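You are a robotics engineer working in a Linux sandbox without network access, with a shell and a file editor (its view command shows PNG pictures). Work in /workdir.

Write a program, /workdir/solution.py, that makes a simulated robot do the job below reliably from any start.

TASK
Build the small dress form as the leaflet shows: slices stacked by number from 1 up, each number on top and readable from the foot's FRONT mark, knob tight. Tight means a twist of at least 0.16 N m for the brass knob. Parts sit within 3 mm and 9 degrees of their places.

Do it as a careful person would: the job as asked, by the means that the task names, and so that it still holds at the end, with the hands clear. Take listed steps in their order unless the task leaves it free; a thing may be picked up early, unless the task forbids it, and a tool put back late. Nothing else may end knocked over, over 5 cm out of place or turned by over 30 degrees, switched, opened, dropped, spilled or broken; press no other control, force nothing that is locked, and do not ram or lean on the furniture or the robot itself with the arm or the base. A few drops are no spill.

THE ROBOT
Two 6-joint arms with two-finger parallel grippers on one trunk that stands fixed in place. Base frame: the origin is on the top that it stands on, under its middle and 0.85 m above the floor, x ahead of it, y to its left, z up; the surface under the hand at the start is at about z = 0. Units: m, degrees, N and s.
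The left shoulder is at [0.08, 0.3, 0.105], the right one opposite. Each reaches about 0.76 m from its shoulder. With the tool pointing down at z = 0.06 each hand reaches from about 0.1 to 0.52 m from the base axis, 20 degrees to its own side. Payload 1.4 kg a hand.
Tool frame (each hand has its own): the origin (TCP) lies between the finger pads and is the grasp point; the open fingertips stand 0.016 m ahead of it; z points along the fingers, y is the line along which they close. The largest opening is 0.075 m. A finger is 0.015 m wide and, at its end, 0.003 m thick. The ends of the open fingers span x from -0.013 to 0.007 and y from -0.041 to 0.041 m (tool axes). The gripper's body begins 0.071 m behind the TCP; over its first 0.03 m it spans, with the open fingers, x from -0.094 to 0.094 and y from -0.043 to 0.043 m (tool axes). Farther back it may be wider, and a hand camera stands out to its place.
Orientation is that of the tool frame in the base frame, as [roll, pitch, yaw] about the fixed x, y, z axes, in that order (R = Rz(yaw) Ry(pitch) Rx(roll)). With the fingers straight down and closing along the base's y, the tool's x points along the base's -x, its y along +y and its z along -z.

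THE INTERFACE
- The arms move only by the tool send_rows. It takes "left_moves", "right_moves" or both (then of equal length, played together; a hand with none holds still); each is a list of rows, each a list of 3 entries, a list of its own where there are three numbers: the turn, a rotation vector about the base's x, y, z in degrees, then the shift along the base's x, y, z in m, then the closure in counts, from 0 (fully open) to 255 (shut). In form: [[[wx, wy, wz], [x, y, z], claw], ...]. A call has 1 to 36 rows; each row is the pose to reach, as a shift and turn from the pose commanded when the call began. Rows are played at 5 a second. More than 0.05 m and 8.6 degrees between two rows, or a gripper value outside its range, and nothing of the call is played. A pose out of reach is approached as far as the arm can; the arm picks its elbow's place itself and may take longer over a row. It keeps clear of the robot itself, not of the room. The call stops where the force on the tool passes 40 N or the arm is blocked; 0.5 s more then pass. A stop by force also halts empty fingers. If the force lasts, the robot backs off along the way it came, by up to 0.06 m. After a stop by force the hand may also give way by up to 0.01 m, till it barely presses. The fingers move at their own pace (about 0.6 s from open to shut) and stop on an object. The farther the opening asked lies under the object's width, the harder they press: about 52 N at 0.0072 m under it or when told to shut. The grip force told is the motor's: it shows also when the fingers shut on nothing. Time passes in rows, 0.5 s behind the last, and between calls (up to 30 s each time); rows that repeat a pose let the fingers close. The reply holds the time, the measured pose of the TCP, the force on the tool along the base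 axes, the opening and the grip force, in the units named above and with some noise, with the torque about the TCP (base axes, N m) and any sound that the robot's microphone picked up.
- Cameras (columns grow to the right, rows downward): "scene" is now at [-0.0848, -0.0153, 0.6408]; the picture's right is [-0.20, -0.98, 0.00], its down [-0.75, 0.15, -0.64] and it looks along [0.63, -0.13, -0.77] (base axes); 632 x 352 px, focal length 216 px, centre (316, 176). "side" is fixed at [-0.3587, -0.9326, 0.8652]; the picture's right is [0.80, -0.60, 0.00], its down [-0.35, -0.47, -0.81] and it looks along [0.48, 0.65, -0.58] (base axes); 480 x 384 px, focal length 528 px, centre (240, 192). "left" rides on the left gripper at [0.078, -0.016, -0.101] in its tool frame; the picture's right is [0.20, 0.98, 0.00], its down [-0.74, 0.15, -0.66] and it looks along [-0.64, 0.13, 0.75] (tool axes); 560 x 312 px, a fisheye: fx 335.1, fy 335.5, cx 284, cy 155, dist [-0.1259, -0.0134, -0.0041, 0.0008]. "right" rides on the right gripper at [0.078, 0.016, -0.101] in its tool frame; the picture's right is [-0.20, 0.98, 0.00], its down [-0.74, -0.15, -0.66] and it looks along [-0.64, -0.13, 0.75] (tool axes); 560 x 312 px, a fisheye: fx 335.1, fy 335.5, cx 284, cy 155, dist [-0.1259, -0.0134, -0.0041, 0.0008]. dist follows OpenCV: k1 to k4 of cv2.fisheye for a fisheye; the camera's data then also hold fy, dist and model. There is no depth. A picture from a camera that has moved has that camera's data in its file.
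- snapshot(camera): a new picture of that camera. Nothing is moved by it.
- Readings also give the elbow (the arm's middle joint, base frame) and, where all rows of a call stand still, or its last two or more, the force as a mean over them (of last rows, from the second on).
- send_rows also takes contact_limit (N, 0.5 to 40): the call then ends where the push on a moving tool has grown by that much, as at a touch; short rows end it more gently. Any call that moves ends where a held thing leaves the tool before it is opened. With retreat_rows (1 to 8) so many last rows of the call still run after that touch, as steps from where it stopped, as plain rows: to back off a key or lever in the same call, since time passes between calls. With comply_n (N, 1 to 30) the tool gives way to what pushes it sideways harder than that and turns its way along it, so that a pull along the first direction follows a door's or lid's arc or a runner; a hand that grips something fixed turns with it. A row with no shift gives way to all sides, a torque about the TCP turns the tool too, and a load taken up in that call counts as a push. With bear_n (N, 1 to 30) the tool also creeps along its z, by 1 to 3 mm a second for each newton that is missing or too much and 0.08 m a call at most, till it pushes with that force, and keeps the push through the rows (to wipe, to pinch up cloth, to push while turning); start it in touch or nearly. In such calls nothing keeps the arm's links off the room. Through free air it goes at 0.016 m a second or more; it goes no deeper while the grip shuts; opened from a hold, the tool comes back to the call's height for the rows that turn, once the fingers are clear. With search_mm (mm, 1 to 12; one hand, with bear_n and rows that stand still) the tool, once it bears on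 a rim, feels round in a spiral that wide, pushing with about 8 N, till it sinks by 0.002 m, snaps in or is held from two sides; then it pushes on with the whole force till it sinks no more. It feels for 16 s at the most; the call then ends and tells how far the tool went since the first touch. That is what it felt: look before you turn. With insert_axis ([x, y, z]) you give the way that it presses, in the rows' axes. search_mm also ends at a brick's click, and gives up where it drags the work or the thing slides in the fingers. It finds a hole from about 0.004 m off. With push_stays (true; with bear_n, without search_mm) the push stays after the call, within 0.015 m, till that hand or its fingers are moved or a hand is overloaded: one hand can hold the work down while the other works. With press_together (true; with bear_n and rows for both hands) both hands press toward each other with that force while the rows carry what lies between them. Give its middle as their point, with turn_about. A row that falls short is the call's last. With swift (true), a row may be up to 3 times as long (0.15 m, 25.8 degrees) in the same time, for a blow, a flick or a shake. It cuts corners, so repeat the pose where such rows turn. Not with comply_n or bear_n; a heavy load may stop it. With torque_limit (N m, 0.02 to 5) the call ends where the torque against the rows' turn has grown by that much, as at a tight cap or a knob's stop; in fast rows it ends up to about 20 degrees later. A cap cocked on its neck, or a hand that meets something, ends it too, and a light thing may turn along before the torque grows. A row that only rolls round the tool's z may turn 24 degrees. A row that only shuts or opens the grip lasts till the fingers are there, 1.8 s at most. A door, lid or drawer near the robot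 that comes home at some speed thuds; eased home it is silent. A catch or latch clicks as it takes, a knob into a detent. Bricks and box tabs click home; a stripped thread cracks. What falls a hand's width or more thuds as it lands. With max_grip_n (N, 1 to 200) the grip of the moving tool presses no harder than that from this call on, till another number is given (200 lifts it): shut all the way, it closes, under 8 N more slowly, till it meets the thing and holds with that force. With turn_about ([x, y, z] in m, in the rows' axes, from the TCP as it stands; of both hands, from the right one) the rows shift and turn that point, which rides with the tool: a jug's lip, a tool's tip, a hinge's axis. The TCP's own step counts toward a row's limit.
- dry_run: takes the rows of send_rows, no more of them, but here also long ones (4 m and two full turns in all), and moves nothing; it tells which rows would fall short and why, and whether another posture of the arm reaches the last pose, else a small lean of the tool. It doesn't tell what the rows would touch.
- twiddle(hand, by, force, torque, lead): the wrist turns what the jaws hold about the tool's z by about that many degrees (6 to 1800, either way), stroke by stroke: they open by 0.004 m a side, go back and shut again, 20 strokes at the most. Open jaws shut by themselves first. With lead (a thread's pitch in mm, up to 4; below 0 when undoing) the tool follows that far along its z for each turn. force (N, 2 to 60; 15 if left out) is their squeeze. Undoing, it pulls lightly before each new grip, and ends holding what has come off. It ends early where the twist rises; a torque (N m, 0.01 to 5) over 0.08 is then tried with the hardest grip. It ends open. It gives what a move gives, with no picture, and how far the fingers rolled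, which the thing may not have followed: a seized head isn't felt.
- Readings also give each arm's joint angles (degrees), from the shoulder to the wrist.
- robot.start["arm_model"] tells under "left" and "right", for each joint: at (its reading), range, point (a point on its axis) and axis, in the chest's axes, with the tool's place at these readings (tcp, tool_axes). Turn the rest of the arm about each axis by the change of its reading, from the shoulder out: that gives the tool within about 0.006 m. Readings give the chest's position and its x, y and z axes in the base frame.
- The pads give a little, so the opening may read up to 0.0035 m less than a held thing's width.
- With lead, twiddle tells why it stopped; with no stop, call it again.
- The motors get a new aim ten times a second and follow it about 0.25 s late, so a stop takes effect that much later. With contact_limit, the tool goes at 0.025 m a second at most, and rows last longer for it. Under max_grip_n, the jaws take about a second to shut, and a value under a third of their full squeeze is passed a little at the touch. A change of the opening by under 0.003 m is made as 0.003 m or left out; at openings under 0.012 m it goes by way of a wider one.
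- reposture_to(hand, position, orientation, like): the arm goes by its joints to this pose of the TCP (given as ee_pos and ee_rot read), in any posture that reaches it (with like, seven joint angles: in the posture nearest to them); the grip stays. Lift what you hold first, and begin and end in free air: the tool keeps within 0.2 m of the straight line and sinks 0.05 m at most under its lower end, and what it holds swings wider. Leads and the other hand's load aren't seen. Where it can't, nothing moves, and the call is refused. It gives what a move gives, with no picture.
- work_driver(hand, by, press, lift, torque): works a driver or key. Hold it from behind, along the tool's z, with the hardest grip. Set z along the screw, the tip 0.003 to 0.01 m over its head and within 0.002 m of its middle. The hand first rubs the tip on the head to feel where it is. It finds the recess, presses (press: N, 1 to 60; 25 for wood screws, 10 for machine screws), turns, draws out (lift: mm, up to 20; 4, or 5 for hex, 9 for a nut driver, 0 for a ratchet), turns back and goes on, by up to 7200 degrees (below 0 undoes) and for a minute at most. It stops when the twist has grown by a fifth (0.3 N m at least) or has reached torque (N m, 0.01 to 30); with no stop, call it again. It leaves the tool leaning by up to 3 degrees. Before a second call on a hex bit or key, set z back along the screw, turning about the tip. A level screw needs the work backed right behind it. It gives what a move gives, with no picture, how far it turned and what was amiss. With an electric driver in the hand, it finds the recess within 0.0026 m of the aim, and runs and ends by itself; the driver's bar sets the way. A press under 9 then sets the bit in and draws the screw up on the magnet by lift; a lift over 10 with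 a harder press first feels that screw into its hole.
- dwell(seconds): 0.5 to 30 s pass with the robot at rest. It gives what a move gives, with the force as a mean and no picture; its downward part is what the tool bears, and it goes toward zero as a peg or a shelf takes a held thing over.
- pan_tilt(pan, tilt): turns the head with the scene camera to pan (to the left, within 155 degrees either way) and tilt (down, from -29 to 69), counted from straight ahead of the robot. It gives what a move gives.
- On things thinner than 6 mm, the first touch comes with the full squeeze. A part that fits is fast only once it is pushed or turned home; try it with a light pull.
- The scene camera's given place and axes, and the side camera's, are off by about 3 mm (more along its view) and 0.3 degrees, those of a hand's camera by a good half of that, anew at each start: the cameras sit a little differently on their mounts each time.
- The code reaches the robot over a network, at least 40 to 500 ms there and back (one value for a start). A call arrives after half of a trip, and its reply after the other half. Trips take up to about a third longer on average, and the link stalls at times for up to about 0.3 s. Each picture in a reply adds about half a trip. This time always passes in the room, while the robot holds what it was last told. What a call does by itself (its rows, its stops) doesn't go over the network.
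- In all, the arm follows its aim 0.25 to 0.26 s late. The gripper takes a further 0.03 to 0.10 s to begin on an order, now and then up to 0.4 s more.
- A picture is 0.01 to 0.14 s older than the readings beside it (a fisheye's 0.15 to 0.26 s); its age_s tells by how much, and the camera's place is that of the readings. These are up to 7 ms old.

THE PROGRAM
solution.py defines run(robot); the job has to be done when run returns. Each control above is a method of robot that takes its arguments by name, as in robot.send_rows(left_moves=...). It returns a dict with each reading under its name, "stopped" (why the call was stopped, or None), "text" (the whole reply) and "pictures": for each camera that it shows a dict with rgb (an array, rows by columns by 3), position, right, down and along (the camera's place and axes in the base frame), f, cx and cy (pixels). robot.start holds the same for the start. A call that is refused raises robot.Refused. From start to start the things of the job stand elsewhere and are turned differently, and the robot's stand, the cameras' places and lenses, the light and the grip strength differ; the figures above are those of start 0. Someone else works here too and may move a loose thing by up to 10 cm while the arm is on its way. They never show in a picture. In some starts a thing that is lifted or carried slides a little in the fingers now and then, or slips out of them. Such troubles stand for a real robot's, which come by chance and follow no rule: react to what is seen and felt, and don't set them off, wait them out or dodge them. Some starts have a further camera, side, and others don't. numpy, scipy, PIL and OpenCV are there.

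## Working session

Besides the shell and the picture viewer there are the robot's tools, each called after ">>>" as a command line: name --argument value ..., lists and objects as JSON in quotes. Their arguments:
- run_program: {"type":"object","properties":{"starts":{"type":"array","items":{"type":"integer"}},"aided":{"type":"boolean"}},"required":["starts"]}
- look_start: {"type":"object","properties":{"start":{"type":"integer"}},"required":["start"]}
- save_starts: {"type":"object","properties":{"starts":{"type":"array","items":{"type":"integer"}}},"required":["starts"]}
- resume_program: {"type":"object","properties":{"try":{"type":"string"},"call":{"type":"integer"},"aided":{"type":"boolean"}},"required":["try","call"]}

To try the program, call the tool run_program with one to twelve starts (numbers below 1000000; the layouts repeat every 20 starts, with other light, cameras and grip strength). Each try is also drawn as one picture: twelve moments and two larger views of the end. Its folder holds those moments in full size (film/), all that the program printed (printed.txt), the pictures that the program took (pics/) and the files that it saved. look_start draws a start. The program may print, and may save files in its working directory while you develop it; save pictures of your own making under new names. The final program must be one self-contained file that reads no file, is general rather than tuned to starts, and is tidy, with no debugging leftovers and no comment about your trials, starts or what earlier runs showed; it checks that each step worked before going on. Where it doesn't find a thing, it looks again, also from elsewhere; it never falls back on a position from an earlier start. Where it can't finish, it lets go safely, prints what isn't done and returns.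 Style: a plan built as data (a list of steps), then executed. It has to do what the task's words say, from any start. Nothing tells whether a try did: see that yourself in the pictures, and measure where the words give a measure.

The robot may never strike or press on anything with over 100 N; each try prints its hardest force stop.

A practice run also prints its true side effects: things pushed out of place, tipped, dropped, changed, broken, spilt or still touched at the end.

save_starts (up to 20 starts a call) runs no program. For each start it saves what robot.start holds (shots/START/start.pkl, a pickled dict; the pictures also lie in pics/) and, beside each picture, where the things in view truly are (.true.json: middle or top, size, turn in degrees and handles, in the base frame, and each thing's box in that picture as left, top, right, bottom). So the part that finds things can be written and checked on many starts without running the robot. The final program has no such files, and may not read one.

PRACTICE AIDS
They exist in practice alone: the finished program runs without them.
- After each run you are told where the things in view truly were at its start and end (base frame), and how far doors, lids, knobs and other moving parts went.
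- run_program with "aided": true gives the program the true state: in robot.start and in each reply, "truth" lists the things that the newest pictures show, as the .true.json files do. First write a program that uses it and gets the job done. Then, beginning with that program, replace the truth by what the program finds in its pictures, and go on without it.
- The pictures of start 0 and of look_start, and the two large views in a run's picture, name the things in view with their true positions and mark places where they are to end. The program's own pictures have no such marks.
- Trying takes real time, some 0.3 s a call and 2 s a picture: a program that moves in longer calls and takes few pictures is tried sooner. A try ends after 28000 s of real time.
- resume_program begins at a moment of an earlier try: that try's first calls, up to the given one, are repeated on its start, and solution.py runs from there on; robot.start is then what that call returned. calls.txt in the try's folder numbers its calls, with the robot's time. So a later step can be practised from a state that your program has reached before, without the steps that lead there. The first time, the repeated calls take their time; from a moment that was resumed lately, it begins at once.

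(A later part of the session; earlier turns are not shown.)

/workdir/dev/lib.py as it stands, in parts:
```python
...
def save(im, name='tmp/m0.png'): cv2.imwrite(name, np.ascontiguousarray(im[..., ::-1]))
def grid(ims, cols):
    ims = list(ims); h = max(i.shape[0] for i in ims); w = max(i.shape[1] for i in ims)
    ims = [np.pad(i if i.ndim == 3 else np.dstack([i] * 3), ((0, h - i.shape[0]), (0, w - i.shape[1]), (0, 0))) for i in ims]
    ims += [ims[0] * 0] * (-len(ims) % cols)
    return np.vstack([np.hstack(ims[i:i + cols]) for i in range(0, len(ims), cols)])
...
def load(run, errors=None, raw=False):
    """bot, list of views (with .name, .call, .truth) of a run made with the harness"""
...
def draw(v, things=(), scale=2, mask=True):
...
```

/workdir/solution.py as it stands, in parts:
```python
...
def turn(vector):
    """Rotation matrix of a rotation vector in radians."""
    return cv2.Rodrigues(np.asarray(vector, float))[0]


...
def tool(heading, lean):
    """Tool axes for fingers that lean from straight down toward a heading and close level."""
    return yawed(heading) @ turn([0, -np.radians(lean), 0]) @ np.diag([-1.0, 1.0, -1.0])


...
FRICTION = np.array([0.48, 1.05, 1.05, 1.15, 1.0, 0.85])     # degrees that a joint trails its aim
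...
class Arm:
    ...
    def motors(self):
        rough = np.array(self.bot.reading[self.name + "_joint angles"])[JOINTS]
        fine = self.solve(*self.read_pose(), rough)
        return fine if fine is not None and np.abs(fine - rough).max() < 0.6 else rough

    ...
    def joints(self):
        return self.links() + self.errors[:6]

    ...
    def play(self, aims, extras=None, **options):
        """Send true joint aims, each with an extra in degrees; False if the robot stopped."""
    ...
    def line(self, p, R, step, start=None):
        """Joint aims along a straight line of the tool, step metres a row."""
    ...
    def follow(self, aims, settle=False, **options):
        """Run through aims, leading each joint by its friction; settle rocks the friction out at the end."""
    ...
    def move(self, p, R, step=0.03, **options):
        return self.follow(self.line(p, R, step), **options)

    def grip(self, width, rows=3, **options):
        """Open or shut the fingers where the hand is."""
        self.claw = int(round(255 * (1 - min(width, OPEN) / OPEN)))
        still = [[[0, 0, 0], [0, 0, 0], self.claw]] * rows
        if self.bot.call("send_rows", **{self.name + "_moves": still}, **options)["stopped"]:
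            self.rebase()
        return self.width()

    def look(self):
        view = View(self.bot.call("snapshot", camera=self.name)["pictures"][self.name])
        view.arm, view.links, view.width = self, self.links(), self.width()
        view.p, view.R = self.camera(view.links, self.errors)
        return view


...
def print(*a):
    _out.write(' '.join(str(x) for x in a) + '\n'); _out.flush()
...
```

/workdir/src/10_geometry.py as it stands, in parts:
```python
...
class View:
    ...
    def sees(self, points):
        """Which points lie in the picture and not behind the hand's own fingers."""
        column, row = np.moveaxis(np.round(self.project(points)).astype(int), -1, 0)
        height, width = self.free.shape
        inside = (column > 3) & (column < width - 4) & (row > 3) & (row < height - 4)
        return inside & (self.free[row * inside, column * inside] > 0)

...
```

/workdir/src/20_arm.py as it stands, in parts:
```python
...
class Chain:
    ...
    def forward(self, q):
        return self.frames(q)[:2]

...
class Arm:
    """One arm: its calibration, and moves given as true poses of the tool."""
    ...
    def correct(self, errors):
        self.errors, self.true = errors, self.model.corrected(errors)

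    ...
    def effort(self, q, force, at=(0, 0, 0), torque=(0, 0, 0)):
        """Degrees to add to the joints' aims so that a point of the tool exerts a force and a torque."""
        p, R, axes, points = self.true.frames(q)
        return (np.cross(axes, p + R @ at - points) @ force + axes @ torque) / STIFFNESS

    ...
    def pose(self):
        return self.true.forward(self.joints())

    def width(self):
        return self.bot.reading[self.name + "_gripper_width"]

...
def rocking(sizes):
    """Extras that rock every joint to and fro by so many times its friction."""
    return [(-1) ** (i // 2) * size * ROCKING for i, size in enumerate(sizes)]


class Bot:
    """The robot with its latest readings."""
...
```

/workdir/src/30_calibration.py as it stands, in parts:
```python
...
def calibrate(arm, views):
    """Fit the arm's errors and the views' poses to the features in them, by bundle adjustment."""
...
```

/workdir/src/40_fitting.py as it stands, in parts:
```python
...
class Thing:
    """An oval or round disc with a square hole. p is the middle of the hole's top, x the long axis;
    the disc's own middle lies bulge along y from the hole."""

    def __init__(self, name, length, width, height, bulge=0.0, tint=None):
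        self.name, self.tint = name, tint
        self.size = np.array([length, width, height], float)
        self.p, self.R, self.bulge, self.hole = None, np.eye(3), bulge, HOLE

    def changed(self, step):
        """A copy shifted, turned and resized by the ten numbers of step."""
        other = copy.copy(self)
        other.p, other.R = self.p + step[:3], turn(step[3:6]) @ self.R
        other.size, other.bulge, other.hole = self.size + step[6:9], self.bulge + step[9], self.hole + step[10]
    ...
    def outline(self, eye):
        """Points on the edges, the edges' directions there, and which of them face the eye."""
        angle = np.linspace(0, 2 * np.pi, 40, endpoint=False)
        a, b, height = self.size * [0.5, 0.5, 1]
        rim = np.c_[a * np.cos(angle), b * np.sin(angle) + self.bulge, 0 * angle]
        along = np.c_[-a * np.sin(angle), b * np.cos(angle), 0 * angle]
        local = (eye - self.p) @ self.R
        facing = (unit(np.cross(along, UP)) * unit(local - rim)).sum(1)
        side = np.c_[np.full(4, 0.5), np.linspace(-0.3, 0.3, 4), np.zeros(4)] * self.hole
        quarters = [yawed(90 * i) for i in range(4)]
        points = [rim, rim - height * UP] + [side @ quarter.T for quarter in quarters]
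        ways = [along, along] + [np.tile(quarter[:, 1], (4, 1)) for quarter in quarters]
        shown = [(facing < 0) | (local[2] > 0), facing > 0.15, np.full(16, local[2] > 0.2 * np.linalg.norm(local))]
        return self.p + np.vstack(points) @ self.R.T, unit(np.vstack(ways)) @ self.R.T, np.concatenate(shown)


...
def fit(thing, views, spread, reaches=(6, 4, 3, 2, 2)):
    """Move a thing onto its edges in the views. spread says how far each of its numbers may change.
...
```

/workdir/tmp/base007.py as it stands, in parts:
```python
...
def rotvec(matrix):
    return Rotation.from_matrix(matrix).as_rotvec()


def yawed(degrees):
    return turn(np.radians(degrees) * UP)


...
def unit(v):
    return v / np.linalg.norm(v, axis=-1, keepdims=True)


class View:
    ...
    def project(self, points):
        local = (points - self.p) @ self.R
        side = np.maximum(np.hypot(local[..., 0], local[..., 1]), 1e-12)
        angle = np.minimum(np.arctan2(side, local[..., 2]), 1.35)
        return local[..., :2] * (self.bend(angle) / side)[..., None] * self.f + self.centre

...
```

View /workdir/start0/pics/000_scene.png

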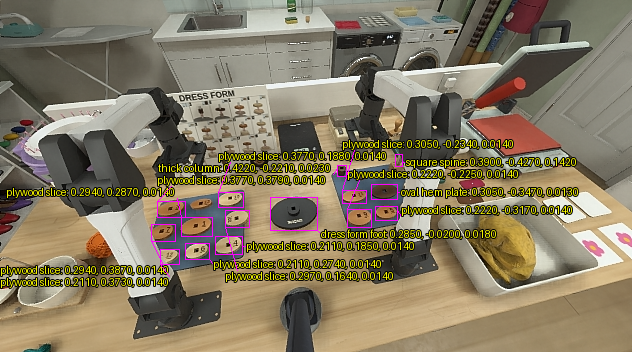

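View /workdir/start0/pics/000_side.png

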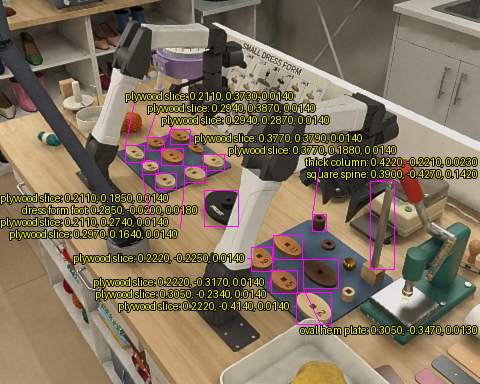

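```bash
cd /workdir && ls runs runs/009* && tail -n 80 solution.py | sed -n '/def exact/,$p' && cat runs/009*/out.txt | head -60; python3 -c "
import pickle
s=pickle.load(open('shots/13/start.pkl','rb'))
for t in s['truth'] if 'truth' in s else []: print(t)
print(s.keys())
"; ls shots/13 shots/13/pics; head -c 1500 shots/13/pics/000_scene.true.json
```

```text
runs:
002_start0
003_start13
004_start10
004_start13
004_start8
005_start13
006_start13
007_start13
008_start10
008_start13
008_start16
008_start7
009_start13

runs/009_start13:
calls.txt
film
film.png
log.pkl
out.txt
pics
printed.txt
solution.py
def exact(arm, p, R, tol=0.0008, tries=3, step=0.03):
    arm.move(p, R, step=step, settle=True); q = arm.aim.copy(); bias = np.zeros(6)
    for i in range(tries):
        if np.linalg.norm(arm.pose()[0] - p) < tol: break
        bias += 0.8 * (q - arm.joints())
        arm.follow([q + bias], settle=True)
    return bias
@guarded
def run(robot):
    b = Bot(robot); L, R = b.left, b.right
    L.errors[:], R.errors[:] = CAL[13]; L.rebase(); R.rebase()
    foot, fyaw = np.array([.274, -.029, 0]), -84
    R.push[2] = 1.4; R.claw = 255
    H = tool(fyaw + 180, 62); off = yawed(fyaw + 180) @ [-0.008, 0, 0]
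    p = foot + off + [0, 0, 0.144]
    R.aim = q = R.solve(p, H); R.command = q - R.errors[:6] - R.sag(q) + R.push @ R.jacobian(q) / STIFFNESS
    state(R)
    R.move(p - 0.006 * UP, H, step=0.003, settle=True); state(R, 'down'); L.look(); truth(1)
    r = b.call('send_rows', right_moves=[[[0,0,0],[0,0,0],255]]*5, bear_n=4, search_mm=5, insert_axis=[0,0,-1]); print(r['text']); state(R); L.look(); truth(1); truth(0)
    R.grip(0.05); state(R, 'open'); L.look(); truth(1); truth(0)
 #0 t 43.2 right at [275.45 -36.72 143.25] err [ 0.62  0.24 -0.75] [ 0.13  0.02 -0.03] F [1.1, 0.8, -1.4] [-0.01, -0.03, -0.02] w 0.0112 56.6
down #1 t 48.5 right at [274.16 -35.76 137.68] err [-0.68  1.2  -0.32] [ 0.15 -0.17  0.19] F [0.4, 0.6, -1.1] [-0.04, -0.01, 0.04] w 0.0112 56.9
   truth  square spine [0.273, -0.026, 0.171] 6.0 2
   !! note 3 left_mean force : [-0.07, -0.06, -0.05]
   !! note 3 right_mean force : [-0.11, -0.34, 4.16]
   !! note 3 the right tool went since the first touch : [-0.0009, -0.0066, -0.0011]
time: 67.0
left_ee_pos: [0.253, 0.0407, 0.1016]
left_ee_rot: [179.5, 35.9, 106.3]
left_force: [-0.4, 0.2, -0.1]
left_mean force: [-0.07, -0.06, -0.05]
left_moment: [0.02, -0.02, 0.06]
left_gripper_width: 0.075
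left_grasp_force: 0.1
left_joint angles: [48.9, -9.6, 0.0, 122.9, 33.2, 76.2, -20.5]
left_elbow: [0.0441, 0.318, 0.365]
right_ee_pos: [0.2752, -0.0407, 0.1397]
right_ee_rot: [-160.0, 66.5, -63.9]
right_force: [2.5, -2.7, 6.9]
right_mean force: [-0.11, -0.34, 4.16]
right_moment: [-0.13, -0.08, 0.07]
right_gripper_width: 0.0112
right_grasp_force: 57.1
right_joint angles: [28.9, -14.4, 0.0, 133.5, 15.0, 32.5, -47.8]
right_elbow: [0.02, -0.322, 0.3609]
right joints allow a turn about the tool's z of: [170.0, -70.0]
the right tool went since the first touch: [-0.0009, -0.0066, -0.0011]
chest position: [0.0001, -0.0001, 0.105]
chest axes: [[1.0, 0.0, 0.0001], [0.0, 1.0, 0.0], [-0.0001, 0.0, 1.0]]
head pan, tilt: [-4.8, 53.7]
 #3 t 67.0 right at [275.71 -40.01 134.68] err [ 0.87 -3.05 -3.32] [ 5.45 -6.45  1.86] F [2.5, -2.7, 6.9] [-0.13, -0.08, 0.07] w 0.0112 57.1
   truth  square spine [0.272, -0.032, 0.169] 7.0 9
   truth  dress form foot [0.274, -0.029, 0.018] -84.0 0
   !! note 5 left_mean force : [-0.05, 0.12, -0.07]
   !! note 5 right_mean force : [0.99, -0.73, 2.2]
open #5 t 69.0 right at [267.13 -45.14 120.94] err [ -7.7   -8.18 -17.06] [ 3.13 -3.39  1.05] F [0.3, -0.6, 1.2] [0.06, -0.02, 0.03] w 0.0503 0.0
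   truth  square spine [0.199, -0.023, 0.022] -69.0 97
   truth  dress form foot [0.274, -0.029, 0.018] -84.0 0
dict_keys(['stopped', 'text', 'time', 'left_ee_pos', 'left_ee_rot', 'left_force', 'left_moment', 'left_gripper_width', 'left_grasp_force', 'left_joint angles', 'left_elbow', 'right_ee_pos', 'right_ee_rot', 'right_force', 'right_moment', 'right_gripper_width', 'right_grasp_force', 'right_joint angles', 'right_elbow', 'chest position', 'chest axes', 'head pan, tilt', 'pictures', 'arm_model'])
shots/13:
pics
start.pkl

shots/13/pics:
000_left.json
000_left.png
000_left.true.json
000_right.json
000_right.png
000_right.true.json
000_scene.json
000_scene.png
000_scene.true.json
000_side.json
000_side.png
000_side.true.json
{"time_s": 0.0, "things": [{"name": "dress form foot", "centre": [0.274, -0.029, 0.018], "size": [0.156, 0.116, 0.036], "yaw": -84.0, "tilt": 0, "foot_top_z": [0.0, 0.036], "box": [282, 186, 344, 230]}, {"name": "square spine", "centre": [0.39, -0.427, 0.142], "size": [0.012, 0.012, 0.267], "yaw": -90.0, "tilt": 0, "foot_top_z": [0.008, 0.275], "box": [455, 139, 466, 154]}, {"name": "thick column", "centre": [0.364, -0.231, 0.023], "size": [0.032, 0.032, 0.03], "yaw": 23.0, "tilt": 0, "foot_top_z": [0.008, 0.038], "box": [379, 162, 394, 178]}, {"name": "oval hem plate", "centre": [0.305, -0.347, 0.013], "size": [0.096, 0.059, 0.009], "yaw": -90.0, "tilt": 0, "foot_top_z": [0.008, 0.017], "box": [416, 177, 454, 198]}, {"name": "plywood slice", "centre": [0.305, 0.289, 0.014], "size": [0.09, 0.058, 0.012], "yaw": -90.0, "tilt": 0, "foot_top_z": [0.008, 0.02], "box": [165, 193, 204, 216]}, {"name": "plywood slice", "centre": [0.222, -0.414, 0.014], "size": [0.087, 0.056, 0.012], "yaw": -90.0, "tilt": 0, "foot_top_z": [0.008, 0.02]}, {"name": "plywood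 slice", "centre": [0.388, 0.38, 0.014], "size": [0.082, 0.054, 0.012], "yaw": -90.0, "tilt": 0, "foot_top_z": [0.008, 0.02], "box": [138, 170, 172, 189]}, {"name": "plywood slice", "centre": [0.222, 0.187, 0.014], "size": [0.075, 0.05, 0.012], "yaw": -90.0, "tilt": 0, "foot_top_z": [0.008, 0.02], "box": [206, 221, 240, 243]}, {"name": "plywood slice", "centre": [0.222, -0.317, 0.014], "size": [0.069, 0.046, 0.012], "yaw": -90.0, "ti
```

```bash
cd /workdir && cat > dev/harness.py <<'EOF'


# ---- development harness (not part of the final program)
import pickle, time, traceback, os
np.set_printoptions(precision=2, suppress=True, linewidth=220)
_out = open('out.txt', 'w'); LOG = []; TRUTH = {}; COUNT = [0]
_print = print
def print(*a):
    _out.write(' '.join(str(x) for x in a) + '\n'); _out.flush()
_call = Bot.call
def _logged(self, control, **kw):
    r = _call(self, control, **kw); COUNT[0] += 1
    if 'truth' in r: TRUTH['now'] = r['truth']
    if r.get('stopped'): print('   !! stop', COUNT[0], r['stopped'])
    for k in r:
        if k not in TRUTH['keys'] and k not in ('taken', 'truth') and 'joints allow' not in k and 'mean force' not in k: print('   !! note', COUNT[0], k, ':', str(r[k])[:200])
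    LOG.append(('call', COUNT[0], control, {k: v for k, v in r.items() if k not in ('pictures', 'text')}))
    if control == 'snapshot' and kw['camera'] in ('scene', 'side'):
        LOG.append(('fixed', COUNT[0], kw['camera'], {k: v for k, v in r['pictures'][kw['camera']].items() if k != 'rgb'}))
    return r
Bot.call = _logged
_look = Arm.look
def _looked(self, *a, **k):
    v = _look(self, *a, **k)
    LOG.append(('view', COUNT[0], self.name, dict(links=v.joints, width=self.width(), errors=self.errors.copy())))
    return v
Arm.look = _looked
def state(arm, tag=''):
    r = arm.bot.reading; p, R = arm.pose(); pa, Ra = arm.true.forward(arm.aim)
    print(tag, '#%d' % COUNT[0], 't', r['time'], arm.name, 'at', p * 1e3, 'err', (p - pa) * 1e3, np.degrees(rotvec(R @ Ra.T)), 'F', r[arm.name + '_force'], r[arm.name + '_moment'], 'w', r[arm.name + '_gripper_width'], r[arm.name + '_grasp_force'])
def truth(i, tag='', quiet=False):
    t = TRUTH['now'][i]
    if not quiet: print('   truth', tag, t['name'], t['centre'], t['yaw'], t['tilt'])
    return np.array(t['centre']), t['yaw']
def checkpoint(bot, extra=None):
    robot, bot.robot = bot.robot, None
    pickle.dump((bot, extra, COUNT[0], LOG[0]), open('state%04d.pkl' % COUNT[0], 'wb')); bot.robot = robot
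    print('== checkpoint', COUNT[0])
def restore(robot, run, call):
    bot, extra, COUNT[0], LOG[0] = pickle.load(open('/workdir/runs/%s/state%04d.pkl' % (run, call), 'rb'))
    TRUTH['keys'] = set(LOG[0][1])
    bot.robot = robot
    return bot, extra
def guarded(f):
    def run(robot):
        TRUTH['now'] = robot.start.get('truth'); TRUTH['keys'] = set(robot.start)
        LOG.append(('start', {k: v for k, v in robot.start.items()}))
        try: f(robot)
        except Exception: print(traceback.format_exc())
        finally: pickle.dump(LOG, open('log.pkl', 'wb'))
    return run
CAL = {13: ([0,-0.22,0.31,3.5,-0.72,-4.53,-0.96,1.18,0.02,0.12,-0.21,0.01,17.8,-1.46,-6.51,0.1,-1.09], [0.01,0.5,-0.36,0.38,0.87,-0.13,-1.05,-0.33,-1.19,-0.04,-0.19,0.01,2.06,2.73,-2.28,0.1,-1.1]),
       10: ([0.01,0.37,-0.65,-1.56,1.43,0.68,1.78,-1.34,-3.52,0.11,-0.22,0.04,-7.27,-3.44,-2.74,0.1,-1.1], [0.01,0.36,-0.17,0.19,2.02,0.81,0.35,2.07,-4.16,0.04,-0.19,-0.07,1.99,5.3,-2.24,0.1,-1.1])}
def calibrated(robot):
    b = Bot(robot); n = 13 if robot.start['truth'][0]['yaw'] == -84 else 10
    for a, e in zip((b.left, b.right), CAL[n]): a.correct(np.array(e, float))
    return b
EOF
cat > dev/t13.py <<'EOF'
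from lib import *
ims=[]
for run in ('runs/008_start13','runs/008_start10','runs/008_start16','runs/008_start7'):
    b,V=load(run)
    t=b.robot.start['truth'][0]; c=np.array(t['centre']); print(t['yaw'])
    W=[v for v in V if v.name=='right' and v.sees(c[None]+[0,0,.018])[0]]
    W.sort(key=lambda v:-unit(v.p-c)[2])
    for v in W[:3]:
        u=v.project(c+[0,0,.01]); 
        im=cv2.getRectSubPix(v.rgb,(220,170),tuple(u.tolist())); ims.append(cv2.resize(im,None,fx=2,fy=2,interpolation=cv2.INTER_CUBIC)[::-1,::-1])
save(grid(ims,3))
EOF
python3 dev/t13.py
```

```text
-84.0
-90.0
-91.0
-88.0
```

View /workdir/tmp/m0.png

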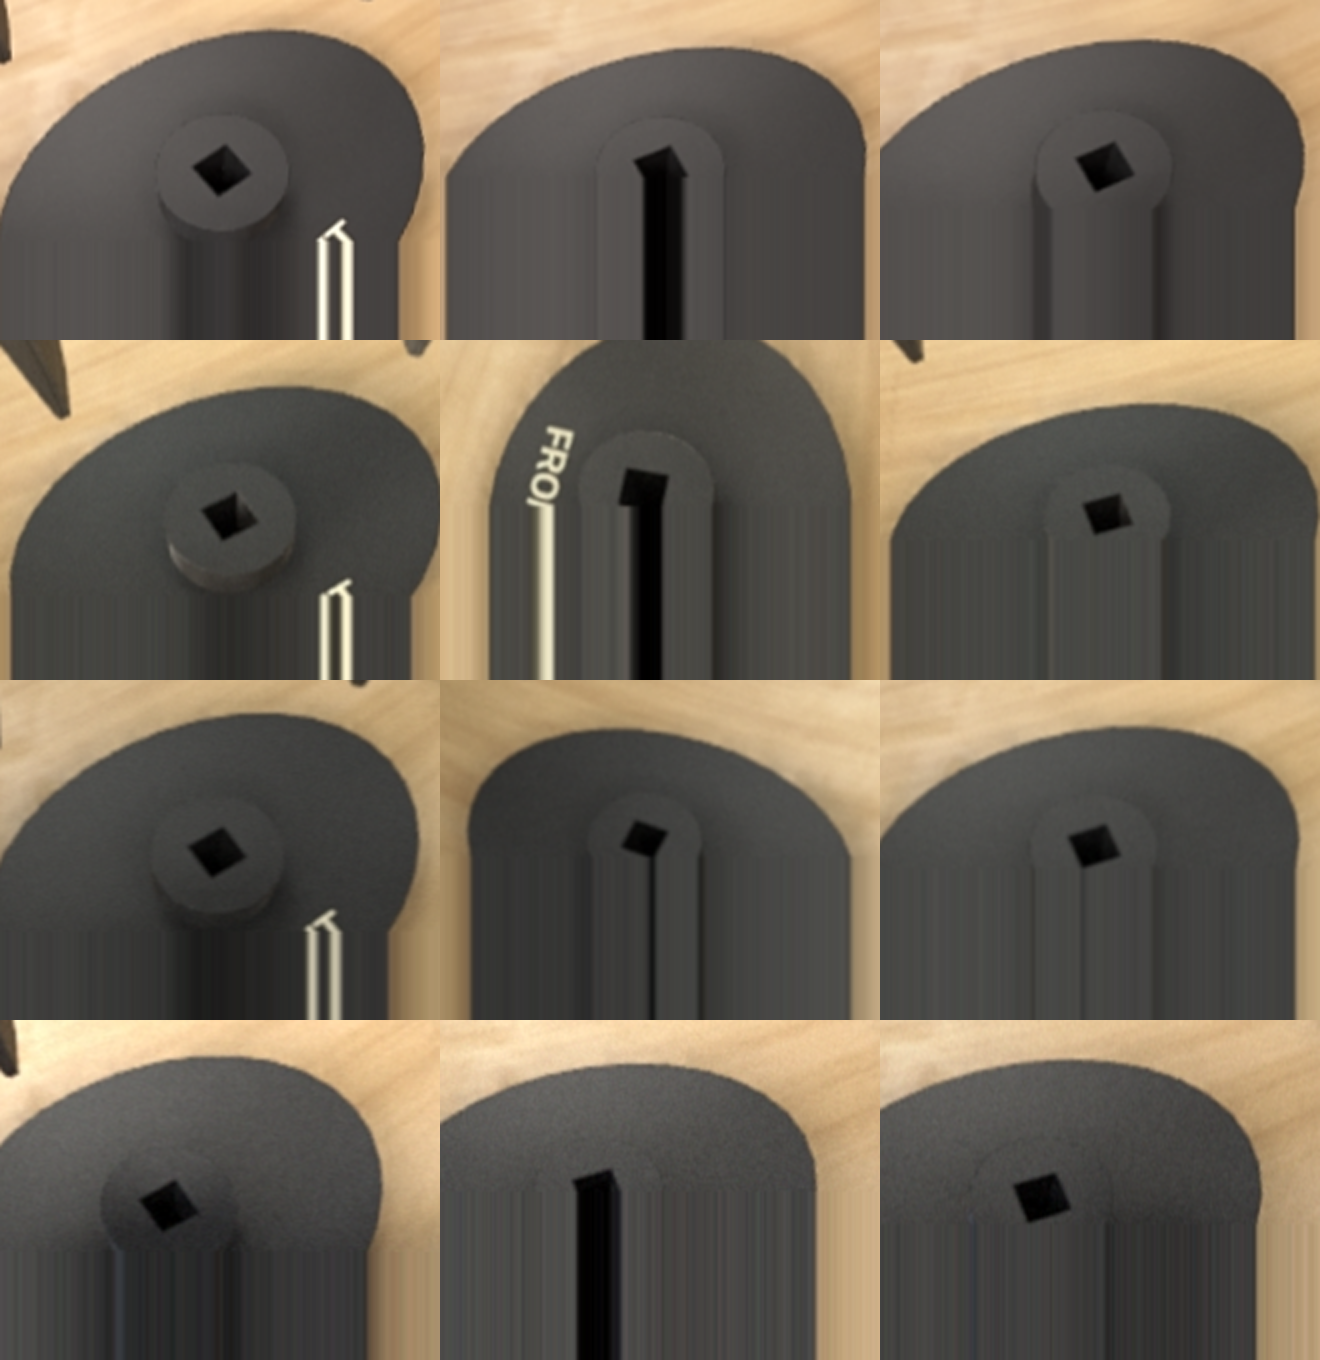

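```bash
cd /workdir && python3 - <<'EOF'
s=open('src/40_fitting.py').read()
s=s.replace('''    the disc's own middle lies bulge along y from the hole."""

    def __init__(self, name, length, width, height, bulge=0.0, tint=None):
        self.name, self.tint = name, tint''','''    the disc's own middle lies bulge along y from the hole, and its top lies boss under the hole's."""

    def __init__(self, name, length, width, height, bulge=0.0, tint=None, boss=0.0):
        self.name, self.tint, self.boss = name, tint, boss''')
s=s.replace("b * np.sin(angle) + self.bulge, 0 * angle]","b * np.sin(angle) + self.bulge, 0 * angle - self.boss]")
open('src/40_fitting.py','w').write(s)
EOF
cat > dev/t13.py <<'EOF'
from lib import *
ims=[]
for run in ('runs/008_start13','runs/008_start10','runs/008_start16'):
    b,V=load(run)
    t=b.robot.start['truth'][0]; c=np.array(t['centre']); print(t['centre'],t['yaw'])
    for a in (b.right,b.left):
        W=[v for v in V if v.name==a.name]; calibrate(a,W)
        W=[v for v in W if v.sees(c[None]+[0,0,.018])[0]]
        for boss in (.018,.020,.022):
            f=Thing('foot',.156,.116,.036-boss,boss=boss); f.p=c+[0,0,.018]; f.R=yawed(t['yaw'])
            f=fit(f,W,[.01,.01,.01,0,0,.1,0,0,0,0,0],(8,6,4)); f=fit(f,W,[.01,.01,.01,.05,.05,.1,.003,.003,.003,.003,.002],(4,3,2,2))
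            print(a.name,len(W),boss,f.p*1e3,np.degrees(rotvec(f.R@yawed(-t['yaw']))),f.size*1e3,f.bulge*1e3,f.hole*1e3,'%.2f'%f.support)
            if boss==.020: ims.append(draw(W[1],[f],1))
save(grid(ims,2))
EOF
python3 dev/t13.py
```

```text
[0.274, -0.029, 0.018] -84.0
right 12 0.018 [274.93 -28.24  37.71] [-0.12  0.39 -0.14] [154.98 115.36  15.68] 0.08924168096554509 12.483846612005726 0.98
right 12 0.02 [274.65 -27.99  39.  ] [-0.21  0.24  0.17] [155.73 115.77  14.95] 0.4224088632796113 12.553352246628087 0.89
right 12 0.022 [273.72 -27.5   41.11] [-0.49  0.1   0.18] [156.35 115.59  15.47] 1.1473057409450742 12.325563612535953 0.79
left 6 0.018 [272.88 -27.29  37.55] [ 0.17 -0.7   0.25] [155.65 114.81  15.44] -0.5637787552048643 12.220325346515747 0.87
left 6 0.02 [272.5  -26.8   38.57] [-0.67 -1.16 -0.31] [155.42 115.29  13.44] -0.35568937862249295 12.146843939597233 0.86
left 6 0.022 [272.19 -26.43  39.28] [-1.59 -1.44 -0.48] [155.58 116.09  11.02] -0.07899307596482738 12.063343823060752 0.77
[0.285, -0.02, 0.018] -90.0
right 16 0.018 [287.07 -18.84  36.19] [-0.36  0.32 -0.69] [155.22 115.39  15.7 ] 0.11131615095029287 12.296361264237824 0.97
right 16 0.02 [286.77 -18.79  37.28] [-0.29 -0.04 -0.27] [155.94 116.09  14.35] 0.30318303312312367 12.238152949726796 0.93
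right 16 0.022 [285.5  -18.39  39.6 ] [-0.55  0.07 -0.35] [155.94 115.82  15.21] 1.5883300203067863 12.106117528418538 0.78
left 9 0.018 [286.72 -21.13  35.62] [0.26 0.06 0.32] [154.81 114.87  15.91] 0.053782900121558376 12.509861117089004 0.92
left 9 0.02 [286.34 -20.94  36.38] [-0.2  -0.44  0.22] [155.94 115.72  13.73] 0.39507684715487207 12.444725316768622 0.87
left 9 0.022 [284.92 -21.63  39.37] [0.5  0.07 0.56] [155.35 115.06  15.97] 1.9860829522945567 12.354506616174325 0.76
[0.276, -0.037, 0.018] -91.0
right 14 0.018 [274.41 -37.26  37.7 ] [ 0.03  0.25 -0.04] [154.97 115.46  15.44] -0.0938562731646552 12.24331302134542 0.97
right 14 0.02 [274.08 -37.    38.95] [-0.05 -0.02  0.27] [155.68 115.92  14.58] 0.2056407731123183 12.274337376666487 0.91
right 14 0.022 [273.26 -36.36  40.93] [-0.38 -0.1   0.36] [156.37 115.87  15.04] 0.9080541147349103 12.10787642174737 0.79
left 7 0.018 [277.42 -37.06  36.12] [ 0.19 -0.19  0.1 ] [155.17 115.02  15.37] -0.24452663116914375 12.638947123218411 0.96
left 7 0.02 [276.49 -36.61  37.82] [-0.18 -0.38 -0.29] [154.78 115.16  14.61] 0.5798848613442812 12.602054503002705 0.93
left 7 0.022 [275.26 -35.95  40.42] [-0.38 -0.19 -0.23] [154.06 114.97  14.87] 1.6396740455192929 12.192027263454863 0.84
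```

```bash
cd /workdir && sed -n '/^@guarded/,$p' runs/007_start13/solution.py; cat runs/007_start13/out.txt | cut -c1-220
```

```text
@guarded
def run(robot):
    b = Bot(robot); L, R = b.left, b.right
    L.errors[:], R.errors[:] = CAL[13]; L.rebase(); R.rebase()
    foot, fyaw = truth(0); sp, syaw = truth(1); foot[2] = sp[2] = 0
    L.move(np.array([0.33, 0.25, 0.18]), tool(0, 15))
    L.move(foot + [-0.02, 0.09, 0.09], tool(-75, 32), settle=True); state(L); L.look()
    R.move(np.array([0.36, -0.29, 0.17]), tool(0, 15))
    R.move(np.array([0.30, -0.33, 0.17]), tool(0, 40))
    H = tool(0, 62); g = sp + [-0.008, 0, 0.11]
    R.move(g + [-0.07, 0, 0], H)
    R.move(g, H, step=0.012, settle=True); state(R); R.look()
    R.grip(0, rows=5); state(R, 'gripped'); R.look(); truth(1)
    R.push[2] = 1.4
    R.move(g + [0, 0, 0.07], H, step=0.005, settle=True); state(R, 'lifted'); R.look(); truth(1)
    H = tool(fyaw + 180, 62); off = yawed(fyaw + 180) @ [-0.008, 0, 0]
    R.move(np.array([0.33, -0.25, 0.19]), tool(30, 62))
    p = foot + off + [0, 0, 0.144]
    R.move(p + 0.03 * UP, H)
    R.move(p, H, settle=True); state(R, 'over'); R.look(); s, _ = truth(1); L.look()
    for dz in (0.008, 0.016, 0.024, 0.032, 0.04, 0.048):
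        R.move(p - dz * UP, H, step=0.003, settle=True); state(R, 'down'); L.look(); truth(1); truth(0)
    for f in (-2, -5, -10, 0):
        R.push[2] = f; R.follow([R.joints()], settle=True); state(R, 'push %g' % f); L.look(); truth(1); truth(0)
    R.grip(0.05); state(R, 'open'); L.look(); truth(1); truth(0)
    R.move(R.pose()[0] + yawed(fyaw + 180) @ [-0.06, 0, 0.02], H); R.look(); truth(1); truth(0)
   truth  dress form foot [0.274, -0.029, 0.018] -84.0 0
   truth  square spine [0.39, -0.427, 0.142] -90.0 0
 #2 t 9.0 left at [254.02  62.34  87.77] err [ 0.02  1.34 -2.23] [0.37 0.07 0.31] F [0.3, 0.4, -0.9] [0.01, 0.0, 0.0] w 0.075 0.1
 #7 t 21.1 right at [ 380.6  -425.87  106.75] err [-1.4   1.13 -3.25] [ 0.24  0.42 -0.01] F [-0.3, -0.4, 0.1] [0.04, 0.0, 0.02] w 0.075 0.1
   !! note 9 left_mean force : [-0.03, 0.0, -0.29]
   !! note 9 right_mean force : [-0.52, -0.24, -0.18]
gripped #9 t 23.6 right at [ 380.69 -425.9   106.84] err [-1.31  1.1  -3.16] [0.25 0.42 0.09] F [-1.0, -0.4, 0.2] [-0.02, 0.0, 0.0] w 0.0114 57.0
   truth  square spine [0.39, -0.427, 0.142] -90.0 0
lifted #11 t 31.7 right at [ 382.61 -425.92  177.59] err [ 0.61  1.08 -2.41] [0.1  0.07 0.25] F [0.2, -0.4, -1.4] [-0.02, -0.04, 0.01] w 0.0112 57.0
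   truth  square spine [0.391, -0.427, 0.213] -90.0 0
over #15 t 43.2 right at [275.34 -36.71 143.36] err [ 0.5   0.25 -0.64] [ 0.13  0.02 -0.03] F [-0.4, 0.2, -1.3] [0.02, -0.01, -0.02] w 0.0112 56.8
   truth  square spine [0.273, -0.026, 0.177] 6.0 2
down #18 t 49.4 right at [272.98 -35.96 136.12] err [-1.86  0.99  0.12] [0.08 0.39 0.15] F [0.9, -0.1, -0.7] [-0.03, 0.04, 0.0] w 0.0112 56.8
   truth  square spine [0.273, -0.026, 0.169] 6.0 1
   truth  dress form foot [0.274, -0.029, 0.018] -84.0 0
down #20 t 55.2 right at [273.52 -36.83 136.01] err [-1.31  0.13  8.01] [ 0.96  0.48 -0.16] F [-0.1, -3.0, 3.1] [-0.24, 0.11, 0.01] w 0.0112 57.3
   truth  square spine [0.273, -0.027, 0.169] 6.0 1
   truth  dress form foot [0.274, -0.029, 0.018] -84.0 0
down #22 t 61.1 right at [273.54 -36.01 135.94] err [-1.29  0.94 15.94] [2.3  0.29 0.26] F [-0.8, -4.5, 5.0] [-0.34, 0.13, 0.07] w 0.0114 57.1
   truth  square spine [0.273, -0.026, 0.169] 6.0 1
   truth  dress form foot [0.274, -0.029, 0.018] -84.0 0
down #24 t 67.0 right at [272.63 -31.73 134.83] err [-2.21  5.23 22.83] [ 3.8  -0.02  1.13] F [-1.7, -4.7, 6.5] [-0.34, 0.13, 0.0] w 0.0114 56.5
   truth  square spine [0.271, -0.021, 0.169] 6.0 4
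   truth  dress form foot [0.274, -0.029, 0.018] -84.0 0
down #26 t 72.9 right at [271.92 -28.71 133.92] err [-2.92  8.24 29.92] [ 5.32 -0.31  2.03] F [-1.9, -2.9, 8.3] [-0.32, 0.17, 0.05] w 0.0114 56.6
   truth  square spine [0.269, -0.017, 0.169] 7.0 5
   truth  dress form foot [0.274, -0.029, 0.018] -84.0 0
down #28 t 78.8 right at [270.7  -25.28 129.11] err [-4.14 11.68 33.11] [ 6.18 -0.36  2.66] F [-1.9, -0.8, 6.7] [0.04, 0.21, -0.35] w 0.0114 56.9
   truth  square spine [0.267, -0.012, 0.164] 7.0 8
   truth  dress form foot [0.274, -0.029, 0.018] -84.0 0
push -2 #30 t 84.3 right at [268.9  -24.02 129.9 ] err [-1.79  1.26  0.79] [0.31 0.38 0.21] F [0.1, -0.5, 2.0] [0.06, 0.0, -0.16] w 0.0114 57.0
   truth  square spine [0.268, -0.012, 0.164] 7.0 8
   truth  dress form foot [0.274, -0.029, 0.018] -84.0 0
push -5 #32 t 89.8 right at [269.86 -24.68 128.63] err [ 0.95 -0.66 -1.27] [-0.26  0.26 -0.64] F [1.2, 0.9, 4.6] [0.14, 0.03, -0.22] w 0.0114 56.8
   truth  square spine [0.268, -0.011, 0.163] 6.0 8
   truth  dress form foot [0.274, -0.029, 0.018] -84.0 0
push -10 #34 t 95.2 right at [269.68 -25.02 126.84] err [-0.18 -0.33 -1.78] [-0.14  0.19 -0.22] F [-0.6, -1.5, 9.9] [0.11, 0.05, 0.04] w 0.0114 57.8
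   truth  square spine [0.269, -0.012, 0.163] 6.0 8
   truth  dress form foot [0.274, -0.029, 0.018] -84.0 0
push 0 #36 t 100.9 right at [269.78 -24.31 128.83] err [0.09 0.71 1.99] [ 0.47 -0.16  0.08] F [-0.9, -1.0, 1.8] [-0.01, 0.03, -0.07] w 0.0114 57.0
   truth  square spine [0.268, -0.012, 0.163] 6.0 8
   truth  dress form foot [0.274, -0.029, 0.018] -84.0 0
   !! note 38 left_mean force : [0.04, -0.02, -0.12]
   !! note 38 right_mean force : [-0.46, -0.51, 0.2]
open #38 t 103.0 right at [269.78 -24.31 128.73] err [0.09 0.71 1.89] [ 0.47 -0.16  0.08] F [-1.3, 0.2, -0.2] [0.01, -0.03, 0.03] w 0.0503 0.0
   truth  square spine [0.268, -0.012, 0.163] 6.0 8
   truth  dress form foot [0.274, -0.029, 0.018] -84.0 0
   truth  square spine [0.268, -0.012, 0.163] 6.0 8
   truth  dress form foot [0.274, -0.029, 0.018] -84.0 0
```

```bash
cd /workdir && cat > dev/e10.py <<'EOF'
def creep(arm, q, rounds=6, verbose=True):
    way = np.sign(q - arm.joints()); extra = 0.75 * way * FRICTION
    for i in range(rounds):
        arm.play([q], [extra])
        gap = q - arm.joints()
        if verbose: print('    creep', i, gap, 'extra', extra, 'tcp', (arm.pose()[0] - arm.true.forward(q)[0]) * 1e3)
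        if np.abs(gap).max() < 0.04: break
        back = gap * way < -0.08
        way = np.where(back, -way, way)
        extra = np.where(back, extra + way * 1.5 * FRICTION, extra + 0.9 * gap * (gap * way > 0.02))
def bear(arm, aims, force, at, rock=1.0):
    arm.play(aims, [arm.effort(q, np.array(force, float), at) + e for q, e in zip(aims, rocking([rock] * (len(aims) - 1) + [0]))])
@guarded
def run(robot):
    b = calibrated(robot); L, R = b.left, b.right
    foot, fyaw = np.array([.2749, -.0282, .0377]), -84.14; sp = np.array([.3890, -.4271, 0])
    L.move(np.array([0.33, 0.25, 0.18]), tool(0, 15))
    L.move(foot * [1, 1, 0] + [-0.02, 0.09, 0.09], tool(-75, 32)); creep(L, L.aim); L.look()
    R.move(np.array([0.36, -0.29, 0.17]), tool(0, 15))
    R.move(np.array([0.30, -0.33, 0.17]), tool(0, 40))
    H = tool(0, 62); g = sp + [-0.008, 0, 0.11]
    R.move(g + [-0.07, 0, 0], H); creep(R, R.aim); R.look()
    R.move(g, H, step=0.012); creep(R, R.aim); state(R); R.look()
    R.grip(0, rows=5); state(R, 'gripped'); truth(1)
    p, M = R.pose(); at = M.T @ (sp + [0, 0, .0097] - p); axes = M.T.copy(); print('at', at * 1e3)
    R.load = 1.4
    R.move(g + [0, 0, 0.07], H, step=0.005); state(R, 'lifted'); truth(1)
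    R.move(np.array([0.33, -0.25, 0.19]), tool(30, 62))
    F = yawed(fyaw + 180)
    def aim(bottom, tilt=0):
        S = F @ turn(np.radians(tilt) * np.array([-1, 1, 0])); M = S @ axes.T
        return foot + F @ (np.array(bottom) * 1e-3) - M @ at, M
    def where(tag):
        p, M = R.pose(); print('  ', tag, '#%d' % COUNT[0], 'bottom', F.T @ (p + M @ at - foot) * 1e3, 'turn', np.degrees(rotvec(F.T @ M @ axes)), 'F', b.reading['right_force'])
    R.move(*aim([0, 0, 30]))
    R.move(*aim([0, 0, 4]), step=0.01); creep(R, R.aim); where('over'); L.look(); truth(1)
    checkpoint(b, (at, axes))
    for ox, oy in ((0, 0), (1.5, 1.5), (-1.5, -1.5), (1.5, -1.5)):
        print('trial', ox, oy); o = np.array([ox, oy, 0])
        R.move(*aim(o + [-2.5, -2.5, 7], 8), step=0.01); creep(R, R.aim, 4, False); where('tilted'); L.look()
        bear(R, R.line(*aim(o + [-2.5, -2.5, -2], 8), 0.001), [0, 0, 0], at, 0.8); where('down'); L.look()
        bear(R, R.line(*aim(o + [3, 3, -4], 8), 0.0005), F @ [.5, .5, -.5], at); where('corner'); L.look()
        bear(R, R.line(*aim(o + [1, 1, -12], 0), 0.002), F @ [.5, .5, -.5], at); where('upright'); L.look()
        bear(R, R.line(*aim(o + [0, 0, -22], 0), 0.001), F @ [0, 0, -.5], at); where('in'); L.look(); truth(1)
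        if oy == -1.5 and ox == 1.5: break
        bear(R, R.line(*aim(o + [0, 0, 15], 0), 0.002), F @ [0, 0, 0], at); where('out')
    for f in (-1, -3, -6, -12):
        bear(R, [R.joints()] * 12, [0, 0, f], at); where('push %g' % f)
    R.follow([R.joints()], settle=True); where('relaxed'); truth(1)
    R.load = 0; R.grip(0.05); state(R, 'open'); L.look(); truth(1); truth(0)
    R.move(R.pose()[0] + F @ [-0.06, 0, 0.02], R.pose()[1]); R.look(); truth(1); truth(0)
    checkpoint(b)
EOF
cat src/*.py dev/harness.py dev/e10.py > solution.py
```

```text
(no output)
```

>>> run_program --starts '[13]' --aided true

```text
start 13: the program ran to its end; ended at 51 s after 39 calls; force stops 0; side effects: df spine is still touched; picture: runs/010_start13/film.png
truly, at the start (base frame, m): dress form foot middle [0.274, -0.029, 0.018], turned -84.0 degrees; square spine middle [0.39, -0.427, 0.142], turned -90.0 degrees; thick column middle [0.364, -0.231, 0.023], turned 23.0 degrees; oval hem plate middle [0.305, -0.347, 0.013], turned -90.0 degrees; plywood slice middle [0.305, 0.289, 0.014], turned -90.0 degrees; plywood slice middle [0.222, -0.414, 0.014], turned -90.0 degrees; plywood slice middle [0.388, 0.38, 0.014], turned -90.0 degrees; plywood slice middle [0.222, 0.187, 0.014], turned -90.0 degrees; plywood slice middle [0.222, -0.317, 0.014], turned -90.0 degrees; plywood slice middle [0.222, 0.276, 0.014], turned -90.0 degrees; plywood slice middle [0.305, 0.389, 0.014], turned -90.0 degrees; plywood slice middle [0.305, 0.185, 0.014], turned -90.0 degrees; plywood slice middle [0.222, -0.225, 0.014], turned -90.0 degrees; plywood slice middle [0.388, 0.189, 0.014], turned -90.0 degrees; plywood slice middle [0.305, -0.234, 0.014], turned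 -90.0 degrees; plywood slice middle [0.222, 0.374, 0.014], turned -90.0 degrees
truly, at the end (base frame, m): dress form foot middle [0.274, -0.029, 0.018], turned -84.0 degrees; square spine middle [0.272, -0.027, 0.172], turned 6.0 degrees; thick column middle [0.364, -0.231, 0.023], turned 23.0 degrees; oval hem plate middle [0.305, -0.347, 0.013], turned -90.0 degrees; plywood slice middle [0.305, 0.289, 0.014], turned -90.0 degrees; plywood slice middle [0.222, -0.414, 0.014], turned -90.0 degrees; plywood slice middle [0.388, 0.38, 0.014], turned -90.0 degrees; plywood slice middle [0.222, 0.187, 0.014], turned -90.0 degrees; plywood slice middle [0.222, -0.317, 0.014], turned -90.0 degrees; plywood slice middle [0.222, 0.276, 0.014], turned -90.0 degrees; plywood slice middle [0.305, 0.389, 0.014], turned -90.0 degrees; plywood slice middle [0.305, 0.185, 0.014], turned -90.0 degrees; plywood slice middle [0.222, -0.225, 0.014], turned -90.0 degrees; plywood slice middle [0.388, 0.189, 0.014], turned -90.0 degrees; plywood slice middle [0.305, -0.234, 0.014], turned -90.0 degrees; plywood slice middle [0.222, 0.374, 0.014], turned -90.0 degrees
```

```bash
cd /workdir && cat runs/010*/out.txt | cut -c1-200
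```

```text
    creep 0 [ 0.28  0.   -0.32 -0.09 -0.35  0.07] extra [ 0.36  0.79 -0.79 -0.86 -0.75 -0.64] tcp [ 0.78  2.86 -2.03]
    creep 1 [ 0.05 -0.06 -0.19 -0.11  0.2   0.04] extra [ 0.61  0.79 -1.07 -0.94 -1.06 -0.64] tcp [-1.1   0.85 -1.49]
    creep 2 [-0.12 -0.04 -0.02 -0.15  0.22  0.06] extra [ 0.66  0.79 -1.25 -1.04  0.44 -0.64] tcp [-1.45 -0.19 -0.49]
    creep 3 [-0.01 -0.11  0.07 -0.17  0.18  0.11] extra [-0.06  0.79 -1.27 -1.18  0.64 -0.64] tcp [-0.61 -0.06 -0.29]
    creep 4 [ 0.02 -0.09  0.12  0.16  0.08  0.04] extra [-0.06 -0.79 -1.27 -1.33  0.81  0.64] tcp [ 0.68 -0.96  0.51]
    creep 5 [-0.03 -0.08  0.17  0.01  0.14  0.04] extra [-0.06 -0.87  0.31  0.39  0.88  0.67] tcp [ 0.15 -0.97  0.7 ]
    creep 0 [ 0.2  -0.12 -0.05 -0.29  0.12  0.1 ] extra [-0.36 -0.79 -0.79 -0.86 -0.75 -0.64] tcp [-1.02  0.07 -1.48]
    creep 1 [ 0.18  0.19 -0.03 -0.04  0.31  0.11] extra [ 0.36 -0.9  -0.83 -1.12  0.75  0.64] tcp [-0.29  0.09  0.82]
    creep 2 [ 0.09  0.24 -0.06  0.06  0.03 -0.11] extra [ 0.52  0.68 -0.85 -1.15  1.03  0.74] tcp [-0.25 -0.18  0.78]
    creep 3 [-0.03 -0.22 -0.01  0.09 -0.34 -0.12] extra [ 0.61  0.89 -0.91 -1.15  1.06 -0.54] tcp [-0.05 -0.82 -1.11]
    creep 4 [-0.03 -0.06 -0.05  0.12 -0.34 -0.11] extra [ 0.61 -0.68 -0.91  0.57 -0.44 -0.64] tcp [-0.13 -0.78 -0.59]
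    creep 5 [ 0.03 -0.01  0.03  0.05 -0.22  0.01] extra [ 0.61 -0.73 -0.95  0.68 -0.74 -0.74] tcp [-0.08 -0.91  0.09]
    creep 0 [ 0.06 -0.36 -0.23 -0.35 -0.02  0.19] extra [ 0.36 -0.79 -0.79 -0.86 -0.75  0.64] tcp [-1.73  0.61 -4.64]
    creep 1 [ 0.05 -0.15 -0.24 -0.29 -0.03 -0.08] extra [ 0.41 -1.11 -1.   -1.18 -0.75  0.81] tcp [-1.66  0.73 -3.45]
    creep 2 [ 0.   -0.01 -0.16  0.31  0.01 -0.06] extra [ 0.46 -1.25 -1.22 -1.44 -0.78 -0.46] tcp [ 0.14 -0.04 -0.26]
    creep 3 [-0.15  0.17  0.08  0.19 -0.07 -0.08] extra [ 0.46 -1.25 -1.36  0.29 -0.78 -0.52] tcp [0.98 0.19 2.02]
    creep 4 [-0.15  0.13  0.1   0.3  -0.09 -0.09] extra [-0.26  0.33 -1.36  0.46 -0.84 -0.59] tcp [ 1.29 -0.07  2.27]
    creep 5 [-0.2   0.13  0.14  0.22 -0.23 -0.11] extra [-0.39  0.44  0.21  0.73 -0.93 -0.67] tcp [ 1.27 -0.09  2.16]
 #26 t 31.4 right at [ 382.27 -427.19  112.16] err [ 1.27 -0.09  2.16] [-0.28 -0.33 -0.05] F [1.1, 0.6, 0.5] [0.0, -0.04, -0.02] w 0.075 0.1
gripped #28 t 33.8 right at [ 381.66 -427.25  111.77] err [ 0.66 -0.15  1.77] [-0.18 -0.34  0.21] F [-0.6, 0.4, 0.5] [-0.01, 0.01, -0.06] w 0.0116 57.0
   truth  square spine [0.39, -0.427, 0.142] -90.0 0
at [87.    0.44 53.88]
lifted #29 t 37.8 right at [ 382.76 -426.75  179.56] err [ 1.76  0.35 -0.44] [-0.04 -0.27  0.29] F [0.8, -0.5, -2.6] [-0.02, -0.05, 0.03] w 0.0116 56.6
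   truth  square spine [0.391, -0.428, 0.209] -90.0 0
    creep 0 [ 0.27  0.05  0.27 -0.28 -0.07  0.03] extra [ 0.36 -0.79  0.79 -0.86 -0.75  0.64] tcp [ 1.51 -1.01  1.32]
    creep 1 [ 0.13  0.1   0.05  0.11 -0.05 -0.03] extra [ 0.6  -0.79  1.03 -1.11 -0.81  0.67] tcp [ 1.06 -0.33  0.93]
    creep 2 [-0.27  0.03  0.03  0.06 -0.06  0.01] extra [ 0.72  0.79  1.07  0.61 -0.86  0.67] tcp [-0.88  1.08  0.33]
    creep 3 [-0.2   0.06 -0.02  0.03 -0.02  0.03] extra [-0.    0.82  1.1   0.67 -0.91  0.67] tcp [-0.87  0.71  0.15]
    creep 4 [-0.14 -0.03  0.   -0.05  0.06  0.07] extra [-0.18  0.87  1.1   0.7  -0.93  0.7 ] tcp [-0.8   0.52 -0.16]
    creep 5 [-0.13 -0.24  0.05 -0.26  0.13  0.12] extra [-0.31  0.87  1.1   0.7  -0.93  0.76] tcp [-1.13  0.43 -1.22]
   over #38 bottom [0.36 1.74 2.77] turn [0.35 0.1  0.26] F [-1.2, 0.2, -0.5]
   truth  square spine [0.272, -0.027, 0.172] 6.0 0
Traceback (most recent call last):
  File "solution.py", line 585, in run
    try: f(robot)
         ~^^^^^^^
  File "solution.py", line 631, in run
    checkpoint(b, (at, axes))
    ~~~~~~~~~~^^^^^^^^^^^^^^^
  File "solution.py", line 574, in checkpoint
    pickle.dump((bot, extra, COUNT[0], LOG[0]), open('state%04d.pkl' % COUNT[0], 'wb')); bot.robot = robot
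    ~~~~~~~~~~~^^^^^^^^^^^^^^^^^^^^^^^^^^^^^^^^^^^^^^^^^^^^^^^^^^^^^^^^^^^^^^^^^^^^^^^^
_pickle.PicklingError: Can't pickle <class '<run_path>.Bot'>: import of module '<run_path>' failed
```

```bash
cd /workdir && python3 - <<'EOF'
s=open('dev/harness.py').read()
s=s.replace('''def checkpoint(bot, extra=None):
    robot, bot.robot = bot.robot, None
    pickle.dump((bot, extra, COUNT[0], LOG[0]), open('state%04d.pkl' % COUNT[0], 'wb')); bot.robot = robot
''','''class _P(pickle.Pickler):
    def persistent_id(self, o):
        if isinstance(o, type) and globals().get(o.__name__) is o and o.__module__ == __name__: return o.__name__
class _U(pickle.Unpickler):
    def persistent_load(self, n): return globals()[n]
_follow = Arm.follow
def _followed(self, aims, settle=False, **k):
    _follow(self, aims, settle, **k)
    if settle: LOG.append(('settle', COUNT[0], self.name, dict(aim=self.aim, command=self.command, motors=self.motors(), joints=self.joints(), load=self.load)))
Arm.follow = _followed
def checkpoint(bot, extra=None):
    robot, bot.robot = bot.robot, None
    with open('state%04d.pkl' % COUNT[0], 'wb') as f: _P(f).dump((bot, extra, COUNT[0], LOG[0]))
    bot.robot = robot
''')
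s=s.replace("pickle.load(open('/workdir/runs/%s/state%04d.pkl' % (run, call), 'rb'))","_U(open('/workdir/runs/%s/state%04d.pkl' % (run, call), 'rb')).load()")
open('dev/harness.py','w').write(s)
s=open('dev/e10.py').read()
s=s[s.index('def bear'):]
s=s.replace("); creep(L, L.aim)",", settle=True)").replace("); creep(R, R.aim, 4, False)",", settle=True)").replace("); creep(R, R.aim)",", settle=True)")
s=s.replace("    L.move(np.array([0.33, 0.25, 0.18]), tool(0, 15))\n","""    rng = np.random.default_rng(0)
    for i in range(14):
        L.move(np.array([rng.uniform(.22, .42), rng.uniform(.1, .36), rng.uniform(.09, .17)]), tool(rng.uniform(-70, 30), rng.uniform(0, 45)), settle=True)
    L.move(np.array([0.33, 0.25, 0.18]), tool(0, 15))
""")
open('dev/e10.py','w').write(s)
EOF
cat src/*.py dev/harness.py dev/e10.py > solution.py
```

```text
(no output)
```

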